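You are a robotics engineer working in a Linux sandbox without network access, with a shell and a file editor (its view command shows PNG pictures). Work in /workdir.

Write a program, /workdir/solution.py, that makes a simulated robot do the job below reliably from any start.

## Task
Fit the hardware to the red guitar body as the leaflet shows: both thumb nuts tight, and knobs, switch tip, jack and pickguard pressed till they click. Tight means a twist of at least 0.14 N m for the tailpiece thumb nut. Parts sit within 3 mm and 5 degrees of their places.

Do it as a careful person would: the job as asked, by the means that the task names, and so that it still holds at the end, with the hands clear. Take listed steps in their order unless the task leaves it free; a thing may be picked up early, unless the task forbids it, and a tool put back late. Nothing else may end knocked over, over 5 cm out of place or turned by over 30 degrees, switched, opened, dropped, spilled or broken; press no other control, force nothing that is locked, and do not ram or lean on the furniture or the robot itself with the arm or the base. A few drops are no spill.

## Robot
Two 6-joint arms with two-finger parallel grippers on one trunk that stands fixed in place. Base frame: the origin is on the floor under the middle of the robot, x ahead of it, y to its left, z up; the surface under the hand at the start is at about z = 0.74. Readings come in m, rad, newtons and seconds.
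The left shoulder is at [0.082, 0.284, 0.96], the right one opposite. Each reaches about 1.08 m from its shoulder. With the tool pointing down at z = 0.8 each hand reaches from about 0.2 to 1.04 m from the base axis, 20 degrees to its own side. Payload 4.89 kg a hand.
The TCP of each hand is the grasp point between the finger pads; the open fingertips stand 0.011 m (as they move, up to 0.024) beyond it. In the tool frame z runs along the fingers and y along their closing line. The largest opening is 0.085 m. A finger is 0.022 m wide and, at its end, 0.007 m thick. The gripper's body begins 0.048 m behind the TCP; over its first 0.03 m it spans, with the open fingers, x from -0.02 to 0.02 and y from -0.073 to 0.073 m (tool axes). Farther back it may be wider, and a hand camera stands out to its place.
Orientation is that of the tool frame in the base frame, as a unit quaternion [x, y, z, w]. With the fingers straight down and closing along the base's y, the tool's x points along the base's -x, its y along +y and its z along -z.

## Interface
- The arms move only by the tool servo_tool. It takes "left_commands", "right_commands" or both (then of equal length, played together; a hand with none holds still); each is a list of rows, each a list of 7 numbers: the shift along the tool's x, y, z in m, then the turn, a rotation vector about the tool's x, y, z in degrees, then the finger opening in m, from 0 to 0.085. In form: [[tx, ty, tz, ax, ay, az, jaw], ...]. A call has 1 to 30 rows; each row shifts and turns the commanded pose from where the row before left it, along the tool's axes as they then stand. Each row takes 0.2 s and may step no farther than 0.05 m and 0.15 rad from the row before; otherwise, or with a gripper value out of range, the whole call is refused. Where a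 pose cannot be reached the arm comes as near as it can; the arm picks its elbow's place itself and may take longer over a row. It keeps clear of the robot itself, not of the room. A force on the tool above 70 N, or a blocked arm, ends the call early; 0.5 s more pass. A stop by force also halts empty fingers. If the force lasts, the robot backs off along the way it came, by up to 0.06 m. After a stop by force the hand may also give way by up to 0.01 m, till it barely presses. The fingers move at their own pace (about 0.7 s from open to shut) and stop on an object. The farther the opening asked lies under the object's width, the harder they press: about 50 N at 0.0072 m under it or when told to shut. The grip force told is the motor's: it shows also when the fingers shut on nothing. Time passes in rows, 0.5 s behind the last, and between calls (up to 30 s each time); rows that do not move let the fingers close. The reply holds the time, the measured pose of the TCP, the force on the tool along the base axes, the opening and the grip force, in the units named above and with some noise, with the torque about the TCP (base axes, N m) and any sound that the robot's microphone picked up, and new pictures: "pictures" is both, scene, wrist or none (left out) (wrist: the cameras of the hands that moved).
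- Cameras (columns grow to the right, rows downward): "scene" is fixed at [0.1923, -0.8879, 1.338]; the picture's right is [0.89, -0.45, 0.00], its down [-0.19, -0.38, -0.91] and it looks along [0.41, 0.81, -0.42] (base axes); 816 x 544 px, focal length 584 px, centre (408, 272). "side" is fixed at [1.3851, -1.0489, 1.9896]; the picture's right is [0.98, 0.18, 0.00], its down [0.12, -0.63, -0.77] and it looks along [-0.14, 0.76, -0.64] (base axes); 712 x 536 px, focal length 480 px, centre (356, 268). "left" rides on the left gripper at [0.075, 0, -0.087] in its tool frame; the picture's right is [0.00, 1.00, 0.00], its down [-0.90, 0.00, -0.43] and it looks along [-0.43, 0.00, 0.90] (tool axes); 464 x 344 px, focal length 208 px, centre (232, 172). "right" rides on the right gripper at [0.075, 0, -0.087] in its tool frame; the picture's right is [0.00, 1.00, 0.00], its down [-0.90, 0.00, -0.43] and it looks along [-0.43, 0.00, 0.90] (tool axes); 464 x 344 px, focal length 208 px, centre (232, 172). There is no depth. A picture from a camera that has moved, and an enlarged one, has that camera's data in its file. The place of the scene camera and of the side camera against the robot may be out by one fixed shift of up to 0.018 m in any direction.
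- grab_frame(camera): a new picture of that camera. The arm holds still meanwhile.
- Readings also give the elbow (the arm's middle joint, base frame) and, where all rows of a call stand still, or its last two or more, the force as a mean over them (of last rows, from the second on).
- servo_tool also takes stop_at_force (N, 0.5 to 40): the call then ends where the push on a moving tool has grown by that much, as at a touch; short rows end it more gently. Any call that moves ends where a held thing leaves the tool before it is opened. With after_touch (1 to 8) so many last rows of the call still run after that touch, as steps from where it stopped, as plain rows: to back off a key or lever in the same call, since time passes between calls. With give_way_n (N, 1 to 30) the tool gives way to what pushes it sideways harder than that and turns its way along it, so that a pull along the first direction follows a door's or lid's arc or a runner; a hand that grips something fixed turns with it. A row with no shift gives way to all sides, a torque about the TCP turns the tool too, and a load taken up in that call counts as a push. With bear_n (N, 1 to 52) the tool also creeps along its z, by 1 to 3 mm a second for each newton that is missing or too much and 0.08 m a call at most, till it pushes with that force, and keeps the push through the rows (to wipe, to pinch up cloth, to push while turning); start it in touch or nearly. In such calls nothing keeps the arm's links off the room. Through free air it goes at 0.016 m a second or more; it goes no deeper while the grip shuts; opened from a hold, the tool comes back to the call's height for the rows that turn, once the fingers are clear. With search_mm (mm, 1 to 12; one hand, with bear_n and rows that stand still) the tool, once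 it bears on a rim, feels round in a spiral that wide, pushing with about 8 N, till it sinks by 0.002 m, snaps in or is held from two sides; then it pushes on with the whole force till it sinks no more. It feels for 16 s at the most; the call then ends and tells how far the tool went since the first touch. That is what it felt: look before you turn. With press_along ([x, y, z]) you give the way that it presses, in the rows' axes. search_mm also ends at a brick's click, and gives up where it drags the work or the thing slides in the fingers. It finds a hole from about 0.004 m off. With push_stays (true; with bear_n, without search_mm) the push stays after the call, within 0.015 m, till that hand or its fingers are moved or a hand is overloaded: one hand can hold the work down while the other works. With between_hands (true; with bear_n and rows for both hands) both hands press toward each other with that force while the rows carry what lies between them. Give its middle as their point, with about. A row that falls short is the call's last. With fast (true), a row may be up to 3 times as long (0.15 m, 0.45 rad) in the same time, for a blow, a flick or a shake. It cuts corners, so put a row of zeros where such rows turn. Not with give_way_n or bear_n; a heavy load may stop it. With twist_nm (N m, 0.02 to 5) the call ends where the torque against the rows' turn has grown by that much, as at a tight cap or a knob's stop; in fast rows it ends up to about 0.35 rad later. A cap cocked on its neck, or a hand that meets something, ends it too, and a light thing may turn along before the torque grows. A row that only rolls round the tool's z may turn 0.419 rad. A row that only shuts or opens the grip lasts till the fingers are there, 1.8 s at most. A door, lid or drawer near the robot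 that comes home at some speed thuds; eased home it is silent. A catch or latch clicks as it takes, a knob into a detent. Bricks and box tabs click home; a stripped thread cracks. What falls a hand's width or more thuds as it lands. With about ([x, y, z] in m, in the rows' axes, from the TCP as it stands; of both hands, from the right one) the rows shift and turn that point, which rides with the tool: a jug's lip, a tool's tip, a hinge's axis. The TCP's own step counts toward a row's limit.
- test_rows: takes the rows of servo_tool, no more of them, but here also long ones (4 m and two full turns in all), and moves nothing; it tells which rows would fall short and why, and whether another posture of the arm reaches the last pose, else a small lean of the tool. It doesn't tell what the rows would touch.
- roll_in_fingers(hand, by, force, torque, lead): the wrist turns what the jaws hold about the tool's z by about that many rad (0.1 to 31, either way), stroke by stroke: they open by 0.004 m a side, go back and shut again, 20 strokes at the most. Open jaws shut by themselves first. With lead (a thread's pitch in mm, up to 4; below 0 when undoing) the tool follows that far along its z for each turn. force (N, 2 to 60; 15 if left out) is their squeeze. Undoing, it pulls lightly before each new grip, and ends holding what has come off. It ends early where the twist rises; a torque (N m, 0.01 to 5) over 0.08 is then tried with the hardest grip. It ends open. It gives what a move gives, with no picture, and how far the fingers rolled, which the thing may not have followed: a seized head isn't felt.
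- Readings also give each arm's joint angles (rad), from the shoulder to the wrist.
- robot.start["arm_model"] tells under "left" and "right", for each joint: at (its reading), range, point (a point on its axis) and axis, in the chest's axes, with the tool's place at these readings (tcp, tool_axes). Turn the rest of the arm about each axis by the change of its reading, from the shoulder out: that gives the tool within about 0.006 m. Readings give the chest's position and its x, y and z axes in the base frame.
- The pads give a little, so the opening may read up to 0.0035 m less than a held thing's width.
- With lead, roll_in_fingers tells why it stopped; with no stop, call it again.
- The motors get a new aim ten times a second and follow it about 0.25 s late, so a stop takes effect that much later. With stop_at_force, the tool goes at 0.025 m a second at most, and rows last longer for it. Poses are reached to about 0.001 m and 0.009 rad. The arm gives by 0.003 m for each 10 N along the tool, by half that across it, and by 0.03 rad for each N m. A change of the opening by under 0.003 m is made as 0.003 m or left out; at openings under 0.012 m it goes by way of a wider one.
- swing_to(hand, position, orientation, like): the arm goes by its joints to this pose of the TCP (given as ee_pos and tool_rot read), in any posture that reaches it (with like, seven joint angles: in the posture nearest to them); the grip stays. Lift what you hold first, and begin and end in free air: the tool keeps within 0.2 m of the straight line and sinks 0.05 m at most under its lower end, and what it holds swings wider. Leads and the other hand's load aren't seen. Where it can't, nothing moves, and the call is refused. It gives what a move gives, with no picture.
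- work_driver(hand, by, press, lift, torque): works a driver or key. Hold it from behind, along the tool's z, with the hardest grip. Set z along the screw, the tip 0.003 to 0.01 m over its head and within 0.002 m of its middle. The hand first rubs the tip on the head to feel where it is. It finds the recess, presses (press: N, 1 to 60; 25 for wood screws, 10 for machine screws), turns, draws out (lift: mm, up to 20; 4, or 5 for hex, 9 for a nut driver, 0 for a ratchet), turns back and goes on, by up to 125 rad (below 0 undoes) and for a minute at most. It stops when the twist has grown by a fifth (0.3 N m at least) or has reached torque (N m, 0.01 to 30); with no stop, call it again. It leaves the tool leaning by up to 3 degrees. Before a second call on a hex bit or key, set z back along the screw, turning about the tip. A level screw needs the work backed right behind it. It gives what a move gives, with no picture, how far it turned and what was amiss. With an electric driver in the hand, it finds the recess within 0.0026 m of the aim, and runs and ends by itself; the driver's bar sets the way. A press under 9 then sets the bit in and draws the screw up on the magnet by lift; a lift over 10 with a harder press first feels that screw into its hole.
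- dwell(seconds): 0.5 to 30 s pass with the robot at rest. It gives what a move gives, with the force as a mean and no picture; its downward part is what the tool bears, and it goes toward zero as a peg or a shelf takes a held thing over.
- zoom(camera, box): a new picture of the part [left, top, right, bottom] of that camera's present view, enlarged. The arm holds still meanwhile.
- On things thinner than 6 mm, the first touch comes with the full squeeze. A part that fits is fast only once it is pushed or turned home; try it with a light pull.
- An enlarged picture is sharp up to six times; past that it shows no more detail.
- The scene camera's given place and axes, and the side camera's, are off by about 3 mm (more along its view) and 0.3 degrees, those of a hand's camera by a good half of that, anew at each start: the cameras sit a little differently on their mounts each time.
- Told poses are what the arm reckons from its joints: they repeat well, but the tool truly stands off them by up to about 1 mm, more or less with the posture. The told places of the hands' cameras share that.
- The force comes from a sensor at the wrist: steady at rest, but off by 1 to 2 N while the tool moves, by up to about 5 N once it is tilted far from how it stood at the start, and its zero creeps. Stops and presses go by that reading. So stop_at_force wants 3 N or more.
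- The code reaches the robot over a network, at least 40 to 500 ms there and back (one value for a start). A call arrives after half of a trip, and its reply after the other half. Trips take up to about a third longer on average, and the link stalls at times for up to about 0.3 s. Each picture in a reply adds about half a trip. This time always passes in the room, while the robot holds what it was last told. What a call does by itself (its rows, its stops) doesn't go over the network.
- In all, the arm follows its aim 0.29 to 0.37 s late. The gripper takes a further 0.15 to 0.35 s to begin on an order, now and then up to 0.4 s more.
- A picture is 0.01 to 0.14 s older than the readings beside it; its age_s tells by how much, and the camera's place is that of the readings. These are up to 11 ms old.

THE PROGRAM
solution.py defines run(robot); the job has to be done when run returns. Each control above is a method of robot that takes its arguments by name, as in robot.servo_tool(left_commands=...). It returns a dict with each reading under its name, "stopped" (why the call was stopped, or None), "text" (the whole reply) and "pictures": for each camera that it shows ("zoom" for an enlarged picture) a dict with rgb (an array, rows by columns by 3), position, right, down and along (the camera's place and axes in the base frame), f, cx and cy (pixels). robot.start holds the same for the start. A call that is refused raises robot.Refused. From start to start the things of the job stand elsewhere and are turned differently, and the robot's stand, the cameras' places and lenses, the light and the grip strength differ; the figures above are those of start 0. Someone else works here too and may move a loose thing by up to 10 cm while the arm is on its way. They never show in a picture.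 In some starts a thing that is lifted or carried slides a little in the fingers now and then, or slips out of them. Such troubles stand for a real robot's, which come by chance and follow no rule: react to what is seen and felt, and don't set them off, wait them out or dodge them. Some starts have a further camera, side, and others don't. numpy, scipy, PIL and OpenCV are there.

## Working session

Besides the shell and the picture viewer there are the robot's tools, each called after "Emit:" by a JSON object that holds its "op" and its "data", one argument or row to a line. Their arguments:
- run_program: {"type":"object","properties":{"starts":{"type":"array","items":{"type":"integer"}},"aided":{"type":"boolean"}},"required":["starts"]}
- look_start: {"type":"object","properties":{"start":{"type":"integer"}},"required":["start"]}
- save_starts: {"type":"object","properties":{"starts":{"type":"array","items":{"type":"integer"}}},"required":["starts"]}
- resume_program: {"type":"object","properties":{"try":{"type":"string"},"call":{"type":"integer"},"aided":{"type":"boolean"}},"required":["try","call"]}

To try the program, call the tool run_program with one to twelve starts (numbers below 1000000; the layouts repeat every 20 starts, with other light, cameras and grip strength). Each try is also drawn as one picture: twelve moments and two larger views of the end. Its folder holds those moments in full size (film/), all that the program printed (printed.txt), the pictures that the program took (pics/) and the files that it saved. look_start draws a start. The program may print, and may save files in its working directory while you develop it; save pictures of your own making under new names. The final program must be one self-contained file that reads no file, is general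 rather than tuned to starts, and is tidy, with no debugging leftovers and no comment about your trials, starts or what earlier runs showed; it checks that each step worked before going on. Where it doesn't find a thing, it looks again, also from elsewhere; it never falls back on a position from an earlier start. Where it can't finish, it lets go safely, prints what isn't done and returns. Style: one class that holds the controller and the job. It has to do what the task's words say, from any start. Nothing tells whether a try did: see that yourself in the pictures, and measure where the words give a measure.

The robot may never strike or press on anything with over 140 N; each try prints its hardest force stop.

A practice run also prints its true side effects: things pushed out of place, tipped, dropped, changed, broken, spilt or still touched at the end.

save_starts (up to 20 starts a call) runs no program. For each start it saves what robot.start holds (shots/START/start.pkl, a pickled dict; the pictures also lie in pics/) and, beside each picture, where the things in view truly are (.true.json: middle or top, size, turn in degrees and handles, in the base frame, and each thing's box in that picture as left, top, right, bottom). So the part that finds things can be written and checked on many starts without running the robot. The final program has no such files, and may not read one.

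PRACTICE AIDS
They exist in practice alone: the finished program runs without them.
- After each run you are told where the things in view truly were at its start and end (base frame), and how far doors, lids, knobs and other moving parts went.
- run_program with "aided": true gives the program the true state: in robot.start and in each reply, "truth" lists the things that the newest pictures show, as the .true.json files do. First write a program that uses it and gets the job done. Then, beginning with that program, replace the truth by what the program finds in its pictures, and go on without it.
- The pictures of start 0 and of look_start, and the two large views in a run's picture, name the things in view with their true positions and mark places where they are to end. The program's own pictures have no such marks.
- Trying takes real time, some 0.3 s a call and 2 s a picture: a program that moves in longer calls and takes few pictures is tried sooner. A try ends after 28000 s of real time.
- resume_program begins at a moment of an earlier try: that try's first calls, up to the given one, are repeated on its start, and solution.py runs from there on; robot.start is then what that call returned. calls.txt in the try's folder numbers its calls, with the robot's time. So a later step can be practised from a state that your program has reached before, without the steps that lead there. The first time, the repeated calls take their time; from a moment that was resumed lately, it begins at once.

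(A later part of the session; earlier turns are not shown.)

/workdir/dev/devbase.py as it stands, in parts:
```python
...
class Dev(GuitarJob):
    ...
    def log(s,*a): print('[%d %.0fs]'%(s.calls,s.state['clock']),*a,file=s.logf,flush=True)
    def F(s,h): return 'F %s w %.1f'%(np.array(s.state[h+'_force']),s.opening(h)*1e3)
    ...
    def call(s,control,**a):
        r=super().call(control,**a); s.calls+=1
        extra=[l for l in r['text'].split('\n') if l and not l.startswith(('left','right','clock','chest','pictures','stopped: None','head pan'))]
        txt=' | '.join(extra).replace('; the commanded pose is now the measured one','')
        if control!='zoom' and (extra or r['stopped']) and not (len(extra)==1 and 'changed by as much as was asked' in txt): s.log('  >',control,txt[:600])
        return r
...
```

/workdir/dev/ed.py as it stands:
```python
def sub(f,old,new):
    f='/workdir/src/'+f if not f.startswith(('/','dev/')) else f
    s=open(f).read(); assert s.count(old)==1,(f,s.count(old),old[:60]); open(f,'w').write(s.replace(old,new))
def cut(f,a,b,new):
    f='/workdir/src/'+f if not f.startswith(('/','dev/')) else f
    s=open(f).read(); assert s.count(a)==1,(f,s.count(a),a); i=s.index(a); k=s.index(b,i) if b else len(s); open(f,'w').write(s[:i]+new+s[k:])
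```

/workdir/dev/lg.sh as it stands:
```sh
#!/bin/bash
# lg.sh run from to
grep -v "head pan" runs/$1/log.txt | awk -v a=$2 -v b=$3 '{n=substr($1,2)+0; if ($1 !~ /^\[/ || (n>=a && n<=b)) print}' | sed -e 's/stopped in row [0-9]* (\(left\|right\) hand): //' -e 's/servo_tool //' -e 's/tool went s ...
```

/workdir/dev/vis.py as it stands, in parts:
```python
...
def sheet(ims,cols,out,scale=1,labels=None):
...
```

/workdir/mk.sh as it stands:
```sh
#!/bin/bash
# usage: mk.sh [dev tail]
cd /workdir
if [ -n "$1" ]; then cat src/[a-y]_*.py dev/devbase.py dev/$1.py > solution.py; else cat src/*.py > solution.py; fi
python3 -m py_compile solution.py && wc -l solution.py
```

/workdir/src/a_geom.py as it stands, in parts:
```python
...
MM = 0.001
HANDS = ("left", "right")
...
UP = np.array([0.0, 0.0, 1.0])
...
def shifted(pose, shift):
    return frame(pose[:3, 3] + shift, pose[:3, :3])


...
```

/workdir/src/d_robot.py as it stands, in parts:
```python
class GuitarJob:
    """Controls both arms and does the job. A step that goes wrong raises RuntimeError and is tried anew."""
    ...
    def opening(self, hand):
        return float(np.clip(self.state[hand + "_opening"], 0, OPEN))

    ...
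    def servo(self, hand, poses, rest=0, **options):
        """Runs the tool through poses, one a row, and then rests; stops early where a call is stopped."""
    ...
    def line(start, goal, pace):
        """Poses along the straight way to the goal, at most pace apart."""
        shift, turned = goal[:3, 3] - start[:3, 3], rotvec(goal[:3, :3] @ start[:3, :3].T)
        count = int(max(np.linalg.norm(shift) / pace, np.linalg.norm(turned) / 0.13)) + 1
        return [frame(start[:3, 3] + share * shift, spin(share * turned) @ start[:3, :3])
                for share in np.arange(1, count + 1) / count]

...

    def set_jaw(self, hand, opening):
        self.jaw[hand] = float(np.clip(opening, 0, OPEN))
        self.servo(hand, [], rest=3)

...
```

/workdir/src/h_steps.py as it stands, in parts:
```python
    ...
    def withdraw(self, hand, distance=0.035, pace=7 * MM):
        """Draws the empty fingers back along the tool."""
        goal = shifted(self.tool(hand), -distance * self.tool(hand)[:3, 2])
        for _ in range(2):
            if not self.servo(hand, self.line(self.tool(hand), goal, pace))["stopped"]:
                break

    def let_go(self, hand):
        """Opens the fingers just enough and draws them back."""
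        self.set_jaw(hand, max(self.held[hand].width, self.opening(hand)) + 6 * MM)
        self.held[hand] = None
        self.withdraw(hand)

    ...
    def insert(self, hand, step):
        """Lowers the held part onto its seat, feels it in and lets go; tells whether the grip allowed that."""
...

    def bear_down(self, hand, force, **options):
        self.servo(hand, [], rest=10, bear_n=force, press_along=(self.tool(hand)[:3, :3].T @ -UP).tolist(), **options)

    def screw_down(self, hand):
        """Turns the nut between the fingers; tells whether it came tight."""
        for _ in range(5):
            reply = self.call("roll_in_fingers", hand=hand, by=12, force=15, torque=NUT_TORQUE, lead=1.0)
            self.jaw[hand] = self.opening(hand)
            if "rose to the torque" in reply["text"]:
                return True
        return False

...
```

```bash
cd /workdir; for s in 140 142 145 151 153 155 157 158; do echo "== $s"; grep -E "TROUBLE|BUG|REOPENED|PUSH|plan NONE|stopped|set down" runs/014_start$s/log.txt | grep -v "rose to the torque" | cut -c1-210 | head -32; done
```

```text
== 140
[333 736s] set down [614.  340.4 758.8] tilt 30 lean 30
[565 1318s]   > servo_tool the right tool went since the first touch: [-0.0007, 0.0007, -0.0125] | heard: snap | stopped in row 10 (right hand): it sank and bears again, or is held from two sides
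[606 1393s] set down [ 816.3 -314.6  761.7] tilt 120 lean 30
[689 1555s]   > servo_tool stops so far: 1, the hardest at 127 N | stopped in row 1 (right hand): the force on the tool passed its limit at 127 N (the readings are from after the stop)
[720 1612s] TROUBLE the fingers missed the pickguard
[755 1678s]   > servo_tool stops so far: 1, the hardest at 127 N | stopped in row 9 (right hand): the force on the tool changed by as much as was asked; the commanded pose now lies on the row's line, as far alo
[756 1682s]   > servo_tool stops so far: 1, the hardest at 127 N | stopped in row 11 (right hand): the force on the tool changed by as much as was asked; the commanded pose now lies on the row's line, as far al
== 142
[327 660s] set down [611.6 206.5 759.8] tilt 30 lean 29
[523 1135s] TROUBLE the knob is no longer where it was
[559 1198s]   > servo_tool the right tool went since the first touch: [0.0029, 0.0013, -0.0131] | heard: snap | stopped in row 10 (right hand): it sank and bears again, or is held from two sides
[576 1219s] TROUBLE the knob is not where it was expected
[734 1459s]   > servo_tool the right tool went since the first touch: [0.0, 0.0008, -0.0056] | stopped in row 10 (right hand): it sank and bears again, or is held from two sides
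== 145
[257 360s] TROUBLE the thumb nut is no longer where it was
[263 366s] TROUBLE the thumb nut is not where it was expected
[371 669s] set down [713.1 280.7 758.6] tilt 30 lean 30
[440 939s]   > servo_tool stopped in row 3 (right hand): the held thing left the tool
[442 942s] TROUBLE the fingers missed the jack
[448 948s] TROUBLE the jack is not where it was expected
[507 1043s] set down [ 698.9 -180.5  762.6] tilt 0 lean 49
[543 1105s]   > servo_tool the right tool went since the first touch: [0.0011, 0.0005, -0.0181] | heard: snap | stopped in row 10 (right hand): it sank and bears again, or is held from two sides
[598 1187s]   > servo_tool the right tool went since the first touch: [-0.0004, 0.0005, -0.0065] | stopped in row 10 (right hand): it sank and bears again, or is held from two sides
[609 1197s] TROUBLE the control plate does not sit right
[738 1414s]   > servo_tool the right tool went since the first touch: [0.0007, 0.001, -0.0015] | heard: snap | stopped in row 10 (right hand): it sank and bears again, or is held from two sides
[785 1483s]   > servo_tool the right tool went since the first touch: [0.0015, -0.0001, -0.0123] | heard: snap | stopped in row 10 (right hand): it sank and bears again, or is held from two sides
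[832 1560s]   > servo_tool the right tool went since the first touch: [0.0023, -0.0002, -0.0105] | heard: snap | stopped in row 10 (right hand): it sank and bears again, or is held from two sides
[895 1656s] REVIEW cream pickup 0.37 REOPENED
[911 1681s] TROUBLE the cream pickup does not sit right
== 151
[121 215s] TROUBLE the cream pickup is no longer where it was
[127 223s] TROUBLE the cream pickup is not where it was expected
[251 457s] TROUBLE the tailpiece is not where it was expected
[251 457s] TROUBLE no tailpiece is in sight
[308 507s] TROUBLE no tailpiece is in sight
[318 556s] TROUBLE the tailpiece is not on its seat
[382 654s] TROUBLE the tailpiece is not where it was expected
[416 706s] TROUBLE the tailpiece is not where it was expected
[422 716s] TROUBLE the tailpiece is not where it was expected
[428 726s] TROUBLE the tailpiece is not where it was expected
[428 726s] TROUBLE no tailpiece is in sight
[485 777s] TROUBLE no tailpiece is in sight
[495 826s] TROUBLE the tailpiece is not on its seat
[559 925s] TROUBLE the tailpiece is not where it was expected
[566 939s] TROUBLE the tailpiece is not where it was expected
[572 949s] TROUBLE the tailpiece is not where it was expected
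[578 958s] TROUBLE the tailpiece is not where it was expected
[584 967s] TROUBLE the tailpiece is not where it was expected
[590 978s] TROUBLE the tailpiece is not where it was expected
[590 978s] TROUBLE no tailpiece is in sight
== 153
== 155
[569 1196s] set down [ 816.4 -363.9  761.4] tilt 30 lean 46
[651 1333s]   > servo_tool the right tool went since the first touch: [0.0001, 0.0018, -0.0099] | heard: snap | stopped in row 10 (right hand): it sank and bears again, or is held from two sides
[729 1477s]   > servo_tool the left tool went since the first touch: [-0.0018, 0.0015, -0.0065] | stopped in row 10 (left hand): it sank and bears again, or is held from two sides
== 157
[75 99s] TROUBLE the left hand fell short of its goal
[83 112s] TROUBLE the left hand fell short of its goal
[91 124s] TROUBLE the left hand fell short of its goal
[99 137s] TROUBLE the left hand fell short of its goal
[107 150s] TROUBLE the left hand fell short of its goal
[115 163s] TROUBLE the left hand fell short of its goal
[123 175s] TROUBLE the left hand fell short of its goal
[131 188s] TROUBLE the left hand fell short of its goal
[139 200s] TROUBLE the left hand fell short of its goal
[147 213s] TROUBLE the left hand fell short of its goal
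[155 226s] TROUBLE the left hand fell short of its goal
[163 239s] TROUBLE the left hand fell short of its goal
[171 252s] TROUBLE the left hand fell short of its goal
[179 266s] TROUBLE the left hand fell short of its goal
[187 278s] TROUBLE the left hand fell short of its goal
[195 291s] TROUBLE the left hand fell short of its goal
[203 304s] TROUBLE the left hand fell short of its goal
[211 317s] TROUBLE the left hand fell short of its goal
[219 330s] TROUBLE the left hand fell short of its goal
[227 343s] TROUBLE the left hand fell short of its goal
[233 350s] TROUBLE the left hand cannot reach its goal
[241 364s] TROUBLE the left hand fell short of its goal
[249 377s] TROUBLE the left hand fell short of its goal
[257 390s] TROUBLE the left hand fell short of its goal
== 158
[336 816s] set down [773.4 341.1 755.4] tilt 0 lean 0
[395 1102s] TROUBLE the jack is no longer where it was
[401 1111s] TROUBLE the jack is not where it was expected
[482 1276s] plan NONE
[482 1276s] PUSH right lean 0 [ 872.6 -393.1  785.2] [ 6.9 39.4  0. ]
[532 1398s]   > servo_tool the right tool went since the first touch: [-0.001, -0.0012, -0.0088] | stopped in row 10 (right hand): it sank and bears again, or is held from two sides
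[543 1413s] TROUBLE the control plate does not sit right
[590 1515s] TROUBLE the control plate does not sit right
[636 1606s] TROUBLE the control plate does not sit right
[682 1700s] TROUBLE the control plate does not sit right
[728 1793s] TROUBLE the control plate does not sit right
[774 1884s] TROUBLE the control plate does not sit right
[949 2254s]   > servo_tool the right tool went since the first touch: [-0.0026, -0.0007, -0.0123] | heard: snap | stopped in row 10 (right hand): it sank and bears again, or is held from two sides
[1012 2376s] plan NONE
[1012 2376s] TROUBLE no way found to get at the pickguard
[1018 2400s] plan NONE
[1018 2400s] TROUBLE no way found to get at the pickguard
[1024 2423s] plan NONE
[1024 2423s] TROUBLE no way found to get at the pickguard
[1030 2447s] plan NONE
[1030 2447s] TROUBLE no way found to get at the pickguard
[1036 2471s] plan NONE
[1036 2471s] TROUBLE no way found to get at the pickguard
[1042 2502s] plan NONE
[1042 2502s] TROUBLE no way found to get at the pickguard
[1048 2525s] plan NONE
[1048 2525s] TROUBLE no way found to get at the pickguard
[1054 2555s] plan NONE
[1054 2555s] TROUBLE no way found to get at the pickguard
[1060 2585s] plan NONE
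[1060 2585s] TROUBLE no way found to get at the pickguard
[1066 2609s] plan NONE
```

```bash
cd /workdir && dev/lg.sh 014_start140 660 782 240; echo; dev/lg.sh 014_start157 66 100 240
```

```text
[661 1498s]   last look 0.86
[673 1522s]   held 0.74  [ 0.8 -0.1  0.3] [ 0.   0.1 -0. ] w 10.1
[680 1535s]   body 0.53 [-0.1 -0.  -0.2] [ 0. -0.  0.]
[681 1535s]   held 0.81  [-0.1  0.   0.2] [ 0.1 -0.7 -0.1] w 10.1
[685 1544s]     over [ 0.1  1.1 12.5] F [-0.3 -0.4  0.2] w 10.1
[686 1547s]     felt [-0.3  0.4  5.5] F [-0.5 -0.5 -0.3] w 10.1
[687 1550s]   > heard: snap
[687 1550s]     felt [-0.5  0.4  0.8] F [-4.8 -0.5  8.6] w 10.1
[688 1553s]     pressed [-0.5  0.1 -0.2] F [-9.3 -1.2 44.4] w 10.1
[689 1555s]   > stops so far: 1, the hardest at 127 N | the force on the tool passed its limit at 127 N (the readings are from after the stop)
[690 1557s]   > stops so far: 1, the hardest at 127 N
[691 1560s]   > stops so far: 1, the hardest at 127 N
[694 1563s]   > stops so far: 1, the hardest at 127 N
[697 1566s]   > stops so far: 1, the hardest at 127 N
[699 1566s]   body 0.65 [-0.   0.1  0.2] [-0.1 -0.  -0.2]
[699 1566s] EXAM switch tip ok share 0.69 aside 0.4 above -0.1 lean 0.3 fast | truth d [ 0.2 -0.4 -0.4] tilt 0
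[700 1572s]   > stops so far: 1, the hardest at 127 N
[702 1575s]   > stops so far: 1, the hardest at 127 N
[704 1577s]   > stops so far: 1, the hardest at 127 N
[705 1577s] inspect pickguard [ 659.1 -421.5  753.2] tilt 21.4 share 0.78 rating 0.56 | truth d [-0.9  0.5  0.2] tilt 22
[705 1577s] plan seat right cost 6.0 lean 20 grip lean 15 width 43.7 spread 58.0 in hand [-17.6  -2.4  31.9] [  -0. -165.   -0.] t 0
[706 1583s]   > stops so far: 1, the hardest at 127 N
[707 1585s]   > stops so far: 1, the hardest at 127 N
[708 1585s]   last look 0.89
[709 1587s]   > stops so far: 1, the hardest at 127 N
[710 1589s]   > stops so far: 1, the hardest at 127 N
[711 1591s]   > stops so far: 1, the hardest at 127 N
[712 1592s]   > stops so far: 1, the hardest at 127 N
[713 1597s]   > stops so far: 1, the hardest at 127 N
[714 1598s]   > stops so far: 1, the hardest at 127 N
[715 1600s]   > stops so far: 1, the hardest at 127 N
[716 1602s]   > stops so far: 1, the hardest at 127 N
[717 1604s]   > stops so far: 1, the hardest at 127 N
[718 1606s]   > stops so far: 1, the hardest at 127 N
[719 1610s]   > stops so far: 1, the hardest at 127 N
[720 1612s]   > stops so far: 1, the hardest at 127 N
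[720 1612s]   missed F [1.5 1.3 0.2] w 58.3
[720 1612s] last look 0.89 F [1.5 1.3 0.2] w 58.3
[720 1612s] TROUBLE the fingers missed the pickguard
[721 1614s]   > stops so far: 1, the hardest at 127 N
[722 1618s]   > stops so far: 1, the hardest at 127 N
[724 1620s]   > stops so far: 1, the hardest at 127 N
[726 1622s]   > stops so far: 1, the hardest at 127 N
[727 1622s] inspect pickguard [ 655.5 -426.3  753.2] tilt 28.1 share 0.87 rating 0.62 | truth d [-0.5  0.7  0.2] tilt 28
[727 1622s] plan seat right cost 5.3 lean 28 grip lean 0 width 43.7 spread 58.0 in hand [-20.   -2.4  23.9] [  -0. -180.   -0.] t 1
[728 1630s]   > stops so far: 1, the hardest at 127 N
[729 1631s]   > stops so far: 1, the hardest at 127 N
[730 1631s]   last look 0.90
[731 1634s]   > stops so far: 1, the hardest at 127 N
[732 1635s]   > stops so far: 1, the hardest at 127 N
[733 1637s]   > stops so far: 1, the hardest at 127 N
[734 1639s]   > stops so far: 1, the hardest at 127 N
[735 1643s]   > stops so far: 1, the hardest at 127 N
[736 1645s]   > stops so far: 1, the hardest at 127 N
[737 1646s]   > stops so far: 1, the hardest at 127 N
[738 1648s]   > stops so far: 1, the hardest at 127 N
[739 1650s]   > stops so far: 1, the hardest at 127 N
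[740 1652s]   > stops so far: 1, the hardest at 127 N
[741 1655s]   > stops so far: 1, the hardest at 127 N
[742 1655s]   held 0.79  [-0.8 -0.4 -0.2] [-0.3  0.  -0. ] w 43.2
[743 1659s]   > stops so far: 1, the hardest at 127 N
[744 1661s]   > stops so far: 1, the hardest at 127 N
[745 1663s]   > stops so far: 1, the hardest at 127 N
[746 1665s]   > stops so far: 1, the hardest at 127 N
[747 1666s]   > stops so far: 1, the hardest at 127 N
[749 1666s]   body 0.72 [-1.7 -0.3  0.8] [0. 0. 0.]
[750 1666s]   held 0.80  [ 0.1 -0.  -0.3] [ 0.1 -0.  -0.2] w 43.2
[751 1670s]   > stops so far: 1, the hardest at 127 N
[752 1672s]   > stops so far: 1, the hardest at 127 N
[753 1674s]   > stops so far: 1, the hardest at 127 N
[754 1676s]   > stops so far: 1, the hardest at 127 N
[754 1676s]     over [-0.3  0.2 10.6] F [1.1 0.6 0.2] w 43.2
[755 1678s]   > stops so far: 1, the hardest at 127 N | the force on the tool changed by as much as was asked; the commanded pose now lies on the row's line, as far along as the tool got
[755 1678s]     felt [-0.  -0.8  5.8] F [ 1.3 -0.2 -0.7] w 43.2
[756 1682s]   > stops so far: 1, the hardest at 127 N | the force on the tool changed by as much as was asked; the commanded pose now lies on the row's line, as far along as the tool got
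[756 1682s]     felt [ 0.4 -0.5  1.1] F [ 0.2 -0.2  1. ] w 43.2
[757 1685s]   > heard: snap | stops so far: 1, the hardest at 127 N
[757 1685s]     pressed [ 0.4  0.3 -3.5] F [-9.7 -4.2 45.3] w 42.8
[758 1687s]   > stops so far: 1, the hardest at 127 N
[759 1690s]   > stops so far: 1, the hardest at 127 N
[760 1695s]   > stops so far: 1, the hardest at 127 N
[763 1698s]   > stops so far: 1, the hardest at 127 N
[766 1700s]   > stops so far: 1, the hardest at 127 N
[768 1700s]   body 0.66 [ 1.6  0.3 -0.5] [ 0.  0. -0.]
[768 1700s] EXAM pickguard ok share 0.86 aside 0.1 above 0.3 lean 0.3 fast | truth d [-0.4  1.   0.6] tilt 0
[769 1706s]   > stops so far: 1, the hardest at 127 N
[771 1708s]   > stops so far: 1, the hardest at 127 N
[773 1711s]   > stops so far: 1, the hardest at 127 N
[774 1711s]   body 0.70 [-0.2  0.1 -0.1] [ 0. -0.  0.]
[774 1711s] REVIEW black pickup 0.80 
[774 1711s] REVIEW cream pickup 0.64 
[774 1711s] REVIEW pickguard 0.83 
[775 1718s]   > stops so far: 1, the hardest at 127 N
[776 1723s]   > stops so far: 1, the hardest at 127 N
[778 1726s]   > stops so far: 1, the hardest at 127 N
[780 1728s]   > stops so far: 1, the hardest at 127 N
[781 1728s]   body 0.67 [ 0.2 -0.6 -0.1] [ 0.  -0.1 -0. ]
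[781 1728s] REVIEW bridge 0.74 
[781 1728s] REVIEW tailpiece 0.65 
[781 1728s] REVIEW thumb nut 0.73 
[781 1728s] REVIEW thumb nut 0.66 
[781 1728s] REVIEW jack 0.82 
[781 1728s] REVIEW control plate 0.78 
[781 1728s] REVIEW knob 0.51 
[781 1728s] REVIEW knob 0.60 
[781 1728s] REVIEW knob 0.71 
[781 1728s] REVIEW switch tip 0.61 
[782 1736s]   > stops so far: 1, the hardest at 127 N

[66 48s] SURVEY ['left', 'right'] 90s bridge [640. 209. 756.] t0 0.81/0.65; black pickup [944. 267. 757.] t19 0.81/0.61; cream pickup [846. 205. 762.] t0 0.76/0.55; pickguard [ 706. -350.  759.] t6 0.85/0.52; control plate [ 955. -334.  762
[73 91s] inspect black pickup [944.4 266.1 757.2] tilt 19.1 share 0.77 rating 0.49 | truth d [-0.6  0.1  0.2] tilt 20
[73 91s] plan pass left cost 17.7 lean 62 grip lean 60 width 34.3 spread 48.0 in hand [ 6.   0.  40.3] [  0. 120.   0.] t 3
[75 99s] TROUBLE the left hand fell short of its goal
[81 106s] inspect black pickup [944.5 265.9 757. ] tilt 19.2 share 0.76 rating 0.48 | truth d [-0.5 -0.1  0. ] tilt 20
[81 106s] plan pass left cost 17.7 lean 61 grip lean 60 width 34.3 spread 48.0 in hand [ 6.   0.  40.3] [  0. 120.   0.] t 2
[83 112s] TROUBLE the left hand fell short of its goal
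[89 119s] inspect black pickup [944.5 266.  757.2] tilt 19.1 share 0.77 rating 0.49 | truth d [-0.5  0.   0.2] tilt 20
[89 119s] plan pass left cost 17.7 lean 61 grip lean 60 width 34.3 spread 48.0 in hand [ 6.   0.  40.3] [  0. 120.   0.] t 2
[91 124s] TROUBLE the left hand fell short of its goal
[97 131s] inspect black pickup [944.5 266.  757.1] tilt 19.6 share 0.72 rating 0.43 | truth d [-0.5 -0.   0.1] tilt 20
[97 131s] plan pass left cost 17.6 lean 61 grip lean 60 width 34.3 spread 48.0 in hand [ 6.   0.  40.3] [  0. 120.   0.] t 2
[99 137s] TROUBLE the left hand fell short of its goal
```

```bash
cd /workdir && cat > dev/y1.py <<'EOF'
def run(robot):
    s=robot.start
    def show(t,r): print(t,np.array(r['right_ee_pos'])*1e3,np.array(r['right_force']),'%.1f'%(r['right_opening']*1e3),r.get('stopped'))
    show('start',s)
    r=robot.servo_tool(right_commands=[[0,0,0,0,0,0,0]]*10,bear_n=45,press_along=(Rotation.from_quat(s['right_tool_rot']).as_matrix().T@-UP).tolist()); show('bear',r); print(r['text'])
    for k in range(3):
        r=robot.servo_tool(right_commands=[[0,0,0,0,0,0,0]]); show('rest',r)
    r=robot.servo_tool(right_commands=[[0,0,0,0,0,0,0.0178]]*3); show('open',r)
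    r=robot.servo_tool(right_commands=[[0,0,0,0,0,0,0.0178]]*3); show('open',r)
EOF
./mk.sh y1; grep -E "^68[4-9] " runs/014_start140/calls.txt; dev/lg.sh 014_start140 655 662
```

```text
2320 solution.py
684 1542.3 s servo_tool
685 1544.1 s servo_tool
686 1547.3 s servo_tool
687 1550.5 s servo_tool
688 1553.4 s servo_tool
689 1554.8 s servo_tool
[658 1488s] inspect switch tip [ 542.6 -395.1  746.2] tilt 90.2 share 0.81 rating 0.49 | truth d [ 0.6 -0.1  0.2] tilt 90
[658 1488s] plan seat right cost 16.0 lean 60 grip lean 30 width 11.8 spread 16.0 in hand [-6.   0.  25.4] [151.2 -62.6 -40.5] t 0
[661 1498s]   last look 0.86
```

Emit:
{"op": "resume_program", "data": {
  "try": "014_start140",
  "call": 687
}}

```text
start 140: the program ran to its end; ended at 1560 s after 6 calls; force stops 1, the hardest at 167 N; side effects: eg body is still touched; picture: runs/015_start140/film.png
truly, at the start (base frame, m): cream bar pickup middle [0.781, 0.289, 0.761], turned 77.0 degrees; black bar pickup middle [0.912, 0.309, 0.757], turned 129.0 degrees; six-saddle bridge middle [0.568, 0.178, 0.755], turned 157.0 degrees; stop tailpiece middle [0.73, 0.373, 0.754], turned -145.0 degrees; control plate middle [0.83, -0.325, 0.764], turned -90.0 degrees; amber control knob middle [0.913, -0.309, 0.748], turned -95.0 degrees; amber control knob middle [0.786, -0.301, 0.757], turned 148.0 degrees; amber control knob middle [0.671, -0.26, 0.757], turned 97.0 degrees; tailpiece thumb nut middle [0.557, 0.262, 0.754], turned -99.0 degrees; tailpiece thumb nut middle [0.567, 0.403, 0.75], turned -175.0 degrees; switch tip middle [0.542, -0.395, 0.746], turned 133.0 degrees; output jack cup middle [0.577, -0.167, 0.762], turned 95.0 degrees; raised pickguard middle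 [0.659, -0.422, 0.753], turned -55.0 degrees; guitar work board middle [0.715, -0.01, 0.752], turned -90.0 degrees; half-size guitar body middle [0.734, -0.005, 0.779], turned -90.0 degrees; blue patch plug middle [0.805, 0.432, 0.747], turned -90.0 degrees
truly, at the end (base frame, m): cream bar pickup middle [0.741, -0.09, 0.784], turned 92.0 degrees; black bar pickup middle [0.738, 0.0, 0.784], turned 92.0 degrees; six-saddle bridge middle [0.737, 0.04, 0.798], turned -88.0 degrees; stop tailpiece middle [0.736, 0.083, 0.795], turned -88.0 degrees; control plate middle [0.647, 0.062, 0.788], turned -88.0 degrees; amber control knob middle [0.648, 0.041, 0.799], turned -126.0 degrees; amber control knob middle [0.646, 0.107, 0.799], turned -178.0 degrees; amber control knob middle [0.647, 0.074, 0.799], turned -156.0 degrees; tailpiece thumb nut middle [0.776, 0.085, 0.806], turned -115.0 degrees; tailpiece thumb nut middle [0.694, 0.082, 0.806], turned -68.0 degrees; switch tip middle [0.649, 0.012, 0.803], turned -127.0 degrees; output jack cup middle [0.714, 0.137, 0.783], turned 137.0 degrees; raised pickguard middle [0.66, -0.422, 0.753], turned -55.0 degrees; guitar work board middle [0.715, -0.01, 0.752], turned -90.0 degrees; half-size guitar body middle [0.737, -0.01, 0.779], turned -88.0 degrees; guitar hardware leaflet middle [1.033, 0.012, 0.873], turned -86.0 degrees
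start [636.   -1.  823.1] [-4.8 -0.5  8.6] 10.1 None
bear [635.9  -1.6 822. ] [-9.3 -1.2 44.4] 10.1 None
clock: 1553.4
left_ee_pos: [0.4231, 0.5613, 1.0403]
left_tool_rot: [0.002, 1.0, 0.0, -0.003]
left_force: [0.2, -0.4, -0.5]
left_mean force: [-0.11, -0.43, -0.53]
left_torque: [0.04, 0.01, 0.0]
left_opening: 0.0853
left_grasp_force: 0.0
left_joint angles: [-0.717, -0.271, 0.0, 2.065, 1.791, 1.576, -0.721]
left_elbow: [-0.0209, 0.3399, 1.3701]
right_ee_pos: [0.6359, -0.0016, 0.822]
right_tool_rot: [-0.383, 0.88, 0.107, 0.259]
right_force: [-9.3, -1.2, 44.4]
right_mean force: [-8.76, -1.42, 38.13]
right_torque: [0.73, -0.44, 0.14]
right_opening: 0.0101
right_grasp_force: 43.5
right_joint angles: [0.358, 0.654, 0.0, 1.878, 3.054, 1.339, -0.4]
right_elbow: [0.3002, -0.3229, 1.2969]
right joints allow a turn about the tool's z of: [3.316, -2.618]
chest position: [-0.001, -0.0, 0.9601]
chest axes: [[1.0, 0.0, 0.0012], [0.0, 1.0, 0.0], [-0.0012, 0.0, 1.0]]
rest [635.9  -1.5 821.9] [-9.7 -1.7 44.5] 10.1 None
rest [635.9  -1.5 821.9] [-9.5 -1.4 44.3] 10.1 None
rest [635.9  -1.5 821.9] [-9.3 -1.3 44.2] 10.1 None
open [634.4  -4.2 813.4] [-0.4 -2.   3.4] 18.4 stopped in row 1 (right hand): the force on the tool passed its limit at 167 N (the readings are from after the stop); the commanded pose is now the measured one
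open [634.6  -4.4 813.5] [ 0.2 -1.4  3.5] 18.4 None
```

```bash
cd /workdir && cat > /tmp/e.py <<'EOF'
exec(open('/workdir/dev/ed.py').read())
sub('d_robot.py','''    def set_jaw(self, hand, opening):''','''    def ease_off(self, hand):
        """Takes the load off the tool, which would else spring forward as the fingers open."""
        for _ in range(6):
            tool, force = self.tool(hand), np.array(self.state[hand + "_force"])
            if np.linalg.norm(force) < 6.5:
                break
            give = 0.12 * MM * (force + tool[:3, 2] * (force @ tool[:3, 2]))
            self.servo(hand, self.line(tool, shifted(tool, give), 3 * MM), rest=2)

    def bear_down(self, hand, force, **options):
        self.servo(hand, [], rest=10, bear_n=force, press_along=(self.tool(hand)[:3, :3].T @ -UP).tolist(), **options)
        self.ease_off(hand)

    def set_jaw(self, hand, opening):''')
cut('h_steps.py','''    def bear_down(self''','''    def screw_down(''','')
sub('h_steps.py','''        """Opens the fingers just enough and draws them back."""
''','''        """Opens the fingers just enough and draws them back."""
        self.ease_off(hand)
''')
sub('dev/devbase.py',"'stopped: None','head pan'","'stopped: None','head pan','stops so far'")
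sub('dev/devbase.py','''    def screw_down(''','''    def let_go(s,h):
        s.ease_off(h); a=s.tool(h); F=s.F(h); s.set_jaw(h,max(s.held[h].width,s.opening(h))+6*MM); s.log('    let go',F,'sprang',(s.tool(h)-a)[:3,3]*1e3); s.held[h]=None; s.withdraw(h)
    def screw_down(''')
EOF
python3 /tmp/e.py; cat > dev/y1.py <<'EOF'
def run(robot):
    j=GuitarJob.__new__(GuitarJob); j.robot=robot; j.state=dict(robot.start); j.jaw={'right':0.0}; j.held=dict.fromkeys(HANDS); j.clicks=0
    call=j.call
    def logged(c,**a):
        r=call(c,**a); print(np.array(r['right_ee_pos'])*1e3,np.array(r['right_force']),'%.1f'%(r['right_opening']*1e3),r.get('stopped')); return r
    j.call=logged
    j.bear_down('right',45); j.set_jaw('right',0.0178)
EOF
./mk.sh y1
```

```text
2331 solution.py
```

Emit:
{"op": "resume_program", "data": {
  "try": "014_start140",
  "call": 687
}}

```text
start 140: the program ran to its end; ended at 1565 s after 7 calls; force stops 0; side effects: none; picture: runs/016_start140/film.png
truly, at the start (base frame, m): cream bar pickup middle [0.781, 0.289, 0.761], turned 77.0 degrees; black bar pickup middle [0.912, 0.309, 0.757], turned 129.0 degrees; six-saddle bridge middle [0.568, 0.178, 0.755], turned 157.0 degrees; stop tailpiece middle [0.73, 0.373, 0.754], turned -145.0 degrees; control plate middle [0.83, -0.325, 0.764], turned -90.0 degrees; amber control knob middle [0.913, -0.309, 0.748], turned -95.0 degrees; amber control knob middle [0.786, -0.301, 0.757], turned 148.0 degrees; amber control knob middle [0.671, -0.26, 0.757], turned 97.0 degrees; tailpiece thumb nut middle [0.557, 0.262, 0.754], turned -99.0 degrees; tailpiece thumb nut middle [0.567, 0.403, 0.75], turned -175.0 degrees; switch tip middle [0.542, -0.395, 0.746],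 turned 133.0 degrees; output jack cup middle [0.577, -0.167, 0.762], turned 95.0 degrees; raised pickguard middle [0.659, -0.422, 0.753], turned -55.0 degrees; guitar work board middle [0.715, -0.01, 0.752], turned -90.0 degrees; half-size guitar body middle [0.734, -0.005, 0.779], turned -90.0 degrees; blue patch plug middle [0.805, 0.432, 0.747], turned -90.0 degrees
truly, at the end (base frame, m): cream bar pickup middle [0.741, -0.09, 0.784], turned 92.0 degrees; black bar pickup middle [0.738, 0.0, 0.784], turned 92.0 degrees; six-saddle bridge middle [0.737, 0.039, 0.798], turned -88.0 degrees; stop tailpiece middle [0.736, 0.083, 0.795], turned -88.0 degrees; control plate middle [0.646, 0.061, 0.788], turned -88.0 degrees; amber control knob middle [0.647, 0.04, 0.799], turned -126.0 degrees; amber control knob middle [0.645, 0.106, 0.799], turned -178.0 degrees; amber control knob middle [0.646, 0.073, 0.799], turned -156.0 degrees; tailpiece thumb nut middle [0.694, 0.082, 0.806], turned -68.0 degrees; switch tip middle [0.648, 0.011, 0.803], turned -127.0 degrees; output jack cup middle [0.714, 0.137, 0.783], turned 137.0 degrees; raised pickguard middle [0.66, -0.422, 0.753], turned -55.0 degrees; guitar work board middle [0.715, -0.01, 0.752], turned -90.0 degrees; half-size guitar body middle [0.737, -0.01, 0.779], turned -88.0 degrees; guitar hardware leaflet middle [1.033, 0.012, 0.873], turned -86.0 degrees
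[635.9  -1.6 822. ] [-9.3 -1.2 44.4] 10.1 None
[635.7  -1.6 822.1] [ 3.4  5.5 25.7] 10.1 None
[635.1  -2.1 822.2] [ 4.1  5.3 16. ] 10.1 None
[635.   -2.1 822.4] [ 4.9  5.1 10. ] 10.1 None
[635.1  -2.  822.5] [3.6 3.1 6.5] 10.1 None
[635.2  -2.  822.5] [2.  4.3 4.3] 10.1 None
[635.2  -2.  822.5] [-0.5 -0.4  0.1] 18.4 None
```

```bash
cd /workdir && dev/lg.sh 014_start145 885 960 200; echo; dev/lg.sh 014_start158 476 640 200; dev/lg.sh 014_start158 774 830 200
```

```text
[889 1647s]   body 0.57 [ 0.7 -1.1  0.7] [-0.   0.1  0.7]
[889 1647s] EXAM pickguard ok share 0.87 aside 0.2 above 0.2 lean 0.4 fast | truth d [-1.  -0.1  0.4] tilt 0
[895 1656s]   body 0.64 [ 0.  -0.1 -0.4] [0. 0. 0.]
[895 1656s] REVIEW black pickup 0.84 
[895 1656s] REVIEW cream pickup 0.37 REOPENED
[895 1656s] REVIEW pickguard 0.87 
[902 1672s]   body 0.71 [-1.3  0.8 -0.2] [-0.  -0.1  0.1]
[902 1672s] REVIEW bridge 0.70 
[902 1672s] REVIEW tailpiece 0.66 
[902 1672s] REVIEW thumb nut 0.72 
[902 1672s] REVIEW thumb nut 0.67 
[902 1672s] REVIEW jack 0.79 
[902 1672s] REVIEW control plate 0.85 
[902 1672s] REVIEW knob 0.57 
[902 1672s] REVIEW knob 0.62 
[902 1672s] REVIEW knob 0.69 
[902 1672s] REVIEW switch tip 0.55 
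[911 1681s]   body 0.67 [-0.2 -0.1  0.2] [ 0. -0.  0.]
[911 1681s] EXAM cream pickup ok share 0.70 aside 0.7 above 4.0 lean 4.6  | truth d [0.  0.3 0.3] tilt 6
[911 1681s] TROUBLE the cream pickup does not sit right
[918 1698s] inspect cream pickup [835.2 -87.5 789. ] tilt 7.3  | truth d [-0.8 -0.5  1. ] tilt 6
[918 1698s] plan seat right cost 2.3 lean 7 grip lean 0 width 34.3 spread 48.0 in hand [-0.   0.  25.3] [  -0. -180.   -0.] t 0
[921 1702s]   last look 0.71
[933 1723s]   held 0.72  [-0.3 -0.1  0.4] [0.9 0.1 0.2] w 34.1
[940 1731s]   body 0.81 [ 0.7 -0.4  0.1] [ 0.  -0.  -0.1]
[941 1731s]   held 0.72  [ 0. -0.  0.] [ 0.1 -0.   0. ] w 34.1
[945 1738s]     over [ 0.2 -0.3 17.4] F [-0.3  0.1 -1.7] w 34.1
[946 1742s]     felt [ 0.1 -0.3  1.2] F [ 0.4  0.  -0.3] w 34.1
[957 1752s]   body 0.66 [ 0.5 -0.2 -0. ] [-0.  0. -0.]
[957 1752s] EXAM cream pickup ok share 0.72 aside 0.1 above 0.4 lean 1.2  | truth d [-0.9 -0.3  0.8] tilt 0

[476 1262s]   body 0.67 [ 0.   0.1 -0. ] [ 0.  -0.  -0.1]
[476 1262s] EXAM jack ok share 0.90 aside 0.2 above 0.6 lean 0.1 fast | truth d [0.3 0.3 0. ] tilt 0
[482 1276s] inspect control plate [ 886.2 -316.3  761.7] tilt 23.3 share 0.70 rating 0.48 | truth d [ 0.2 -0.3  0.7] tilt 24
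[482 1276s] plan NONE
[482 1276s] PUSH right lean 0 [ 872.6 -393.1  785.2] [ 6.9 39.4  0. ]
[494 1309s] inspect control plate [ 891.5 -283.7  755.7] tilt 1.2 share 0.51 rating 0.25 | truth d [-1.5 23.3 -0.3] tilt 0
[494 1309s] plan seat right cost 6.1 lean 1 grip lean 0 width 29.2 spread 37.0 in hand [-0.  -0.  18.7] [-180.   -0.   -0.] t 0
[497 1318s]   last look 0.54
[509 1345s]   held 0.48  [-0.4  0.2  0.1] [0.4 0.4 0.1] w 29.1
[516 1361s]   body 0.83 [-1.1 -0.  -0.4] [ 0.  -0.  -0.1]
[517 1361s]   held 0.50 SLID [-0.3 -0.3  0.3] [ 0.3  1.  -0.3] w 28.8
[524 1375s]   body 0.83 [-0.2  0.3  0.1] [ 0. -0. -0.]
[525 1375s]   held 0.51  [-0.2  0.   0.1] [0.5 0.1 0. ] w 28.8
[529 1386s]     over [-0.1 -0.  16.7] F [ 0.7  0.7 -0.7] w 28.8
[530 1388s]     felt [ 0.1 -0.  14.2] F [0.3 0.3 1.1] w 28.8
[531 1391s]     felt [-0.1 -0.  13.8] F [0.2 0.7 0.3] w 28.8
[532 1398s]   > the right : [-0.001, -0.0012, -0.0088] | it sank and bears again, or is held from two sides
[532 1398s]     searched [-1.  -0.9  5.1] F [1.2 0.6 0.3] w 28.8
[543 1413s]   body 0.57 [ 1.3 -0.4  0.3] [-0.  -0.   0.1]
[543 1413s] EXAM control plate ok share 0.61 aside 2.5 above 6.3 lean 8.7  | truth d [  0.5 -23.2  -3.2] tilt 9
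[543 1413s] TROUBLE the control plate does not sit right
[550 1435s] inspect control plate [646.3  71.9 795.5] tilt 8.5  | truth d [  0.3 -24.1  -2.5] tilt 9
[550 1435s] plan seat left cost 5.0 lean 9 grip lean 0 width 29.2 spread 43.0 in hand [ 0.   0.  18.7] [  -0. -180.   -0.] t 0
[553 1443s]   last look 0.50
[565 1469s]   held 0.48 SLID [-0.3  0.2  0.1] [ 0.4 -1.4  0.2] w 28.8
[572 1481s]   body 0.76 [ 2.2 -0.9  0.2] [0. 0. 0.]
[573 1481s]   held 0.48  [ 0.  -0.  -0.2] [ 0.8  0.3 -0.1] w 28.8
[577 1493s]     over [-0.1 -0.3 16.9] F [ 1.  -0.1 -0.4] w 28.8
[578 1495s]     felt [ 0.1 -0.1 14.3] F [0.6 0.3 1.3] w 28.8
[579 1500s]     felt [ 0.2 -0.7  4.7] F [1.  0.7 2.1] w 28.8
[590 1515s]   body 0.54 [-1.1  0.6  0.4] [-0. -0.  0.]
[590 1515s] EXAM control plate ok share 0.54 aside 1.4 above 6.1 lean 8.2  | truth d [  0.9 -24.1  -1.9] tilt 8
[590 1515s] TROUBLE the control plate does not sit right
[596 1527s] inspect control plate [646.   67.1 794.9] tilt 8.0  | truth d [  1.  -24.9  -2.1] tilt 8
[596 1527s] plan seat left cost 5.0 lean 8 grip lean 0 width 29.2 spread 43.0 in hand [ 0.   0.  18.7] [  -0. -180.   -0.] t 0
[599 1535s]   last look 0.50
[611 1561s]   held 0.50 SLID [1.3 0.1 0.5] [ 0.3 -0.6  0.1] w 29.1
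[618 1573s]   body 0.73 [ 1.1 -0.6 -0.2] [ 0.  0. -0.]
[619 1573s]   held 0.49  [ 0.2 -0.  -0. ] [0.3 0.5 0. ] w 28.8
[623 1585s]     over [-0.   0.1 16.8] F [ 1.2  0.7 -0.8] w 28.8
[624 1588s]     felt [ 0.1 -0.2 13.3] F [ 0.9  0.7 -1.1] w 28.8
[625 1592s]     felt [-0.  -0.8  4.6] F [1.  0.2 0.3] w 28.8
[636 1606s]   body 0.53 [-1.2  0.6  0.3] [ 0. -0.  0.]
[636 1606s] EXAM control plate ok share 0.52 aside 0.6 above 6.2 lean 8.1  | truth d [  0.3 -21.2  -1.7] tilt 8
[636 1606s] TROUBLE the control plate does not sit right
[774 1884s]   body 0.50 [-0.8  0.6  0.3] [ 0.  -0.1 -0.1]
[774 1884s] EXAM control plate ok share 0.45 aside 0.9 above 7.0 lean 7.5  | truth d [  1.  -16.7  -0.9] tilt 8
[774 1884s] TROUBLE the control plate does not sit right
[780 1897s] inspect control plate [646.   83.8 797.7] tilt 7.6 share 0.78 rating 0.21 | truth d [ 1.  -1.2  0.7] tilt 8
[780 1897s] plan seat left cost 6.0 lean 8 grip lean 0 width 29.2 spread 43.0 in hand [15.   0.  18.7] [-180.   -0.   -0.] t 1
[783 1905s]   last look 0.84
[795 1931s]   held 0.80 SLID [1.6 0.1 0.2] [ 0.   0.  -0.1] w 28.8
[802 1947s]   body 0.77 [-1.5 -1.9 -0.3] [ 0.   0.1 -0.1]
[803 1947s]   held 0.80  [ 0.1 -0.2  0.2] [-0.  0. -0.] w 28.8
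[807 1957s]     over [ 0.3  0.6 16.7] F [ 0.9  0.2 -0.9] w 28.8
[808 1960s]     felt [-0.  -0.3 13.8] F [ 1.9 -0.8 -0.5] w 28.8
[809 1964s]     felt [ 0.9 -0.9  3. ] F [ 1.2 -0.2  1.1] w 28.8
[820 1981s]   body 0.45 [1.1 2.1 0.2] [-0.  -0.   0.2]
[820 1981s] EXAM control plate ok share 0.78 aside 0.3 above 0.2 lean 0.4  | truth d [ 1.  -0.6  1.2] tilt 0
[827 2000s] inspect knob [ 740.2 -370.9  757.3] tilt 0.3 share 0.70 rating 0.44 | truth d [0.2 0.1 0.3] tilt 0
[827 2000s] plan seat right cost 1.5 lean 0 grip lean 0 width 22.0 spread 36.0 in hand [ 0.   0.  18.7] [  -0. -180.   -0.] t 1
[830 2006s]   last look 0.71
```

```bash
cd /workdir && dev/lg.sh 014_start151 60 70 1500 | grep SURVEY | tr ';' '\n' | grep tail; dev/lg.sh 014_start151 240 430 200; python3 - <<'EOF'
import sys; sys.path.insert(0,'dev')
import cv2,glob
from vis import sheet
fs=sorted(glob.glob('runs/014_start151/o*insp_tail*'))[:2]+sorted(glob.glob('runs/014_start158/o*exam_control*'))[:2]+sorted(glob.glob('runs/014_start145/o*exam_cream*'))[:2]
print(fs)
sheet([cv2.imread(f)[...,::-1] for f in fs],2,'view/a.png',1)
EOF
```

```text
 tailpiece [544. 175. 750.] t9 0.64/0.18
 thumb nut [724. 303. 756.] t0 0.52/0.29 | plugs 7 | missing ['tailpiece', 'thumb nut']
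[245 446s]   body 0.66 [ 0.5 -0.5 -0.2] [0.  0.  0.1]
[245 446s] EXAM bridge ok share 0.74 aside 0.3 above 0.3 lean 0.2  | truth d [-1.3 -0.7  0.8] tilt 0
[251 457s] inspect tailpiece [544.5 175.8 757.2] NONE  | truth d [-0.5 -1.2  5.2] tilt 14
[251 457s] TROUBLE the tailpiece is not where it was expected
[251 457s] TROUBLE no tailpiece is in sight
[308 507s] SURVEY ['left', 'right'] 66s pickguard [ 556. -252.  755.] t12 0.92/0.75; control plate [ 853. -297.  765.] t0 0.78/0.62; switch tip [ 729. -300.  755.] t91 0.85/0.60; jack [544. -83. 755.]
[308 507s] TROUBLE no tailpiece is in sight
[318 556s]   body 0.72 [-0.1  0.2  0.6] [-0.  -0.1 -0.1]
[318 556s] EXAM tailpiece NONE share 0.14 aside 0.1 above 8.1 lean 0.8  | truth d [189.1 -88.6  52.3] tilt 14
[318 556s] TROUBLE the tailpiece is not on its seat
[375 608s] SURVEY ['left', 'right'] 54s pickguard [ 557. -252.  755.] t12 0.92/0.75; switch tip [ 729. -300.  756.] t91 0.86/0.62; control plate [ 853. -297.  766.] t0 0.75/0.54; jack [544. -84. 755.]
[382 654s] inspect tailpiece [544.7 175.4 751.3] NONE  | truth d [-0.3 -1.6 -0.7] tilt 14
[382 654s] TROUBLE the tailpiece is not where it was expected
[410 676s] SURVEY ['left'] 18s thumb nut [559. 399. 751.] t92 0.70/0.25; tailpiece [544. 175. 752.] t10 0.55/0.23; thumb nut [724. 303. 756.] t0 0.51/0.27 | plugs 7 | missing ['tailpiece', 'thumb nut'
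[416 706s] inspect tailpiece [544.5 175.2 752. ] NONE  | truth d [-0.5 -1.8 -0. ] tilt 14
[416 706s] TROUBLE the tailpiece is not where it was expected
[422 716s] inspect tailpiece [502.  325.2 746.6] NONE  | truth d [-43.  148.2  -5.4] tilt 14
[422 716s] TROUBLE the tailpiece is not where it was expected
[428 726s] inspect tailpiece [501.8 438.8 746.9] NONE  | truth d [-43.2 261.8  -5.1] tilt 14
[428 726s] TROUBLE the tailpiece is not where it was expected
[428 726s] TROUBLE no tailpiece is in sight
['runs/014_start151/o0251_insp_tailpiece.jpg', 'runs/014_start151/o0382_insp_tailpiece.jpg', 'runs/014_start158/o0543_exam_control_plate.jpg', 'runs/014_start158/o0590_exam_control_plate.jpg', 'runs/014_start145/o0158_exam_cream_pickup.jpg', 'runs/014_start145/o0911_exam_cream_pickup.jpg']
```

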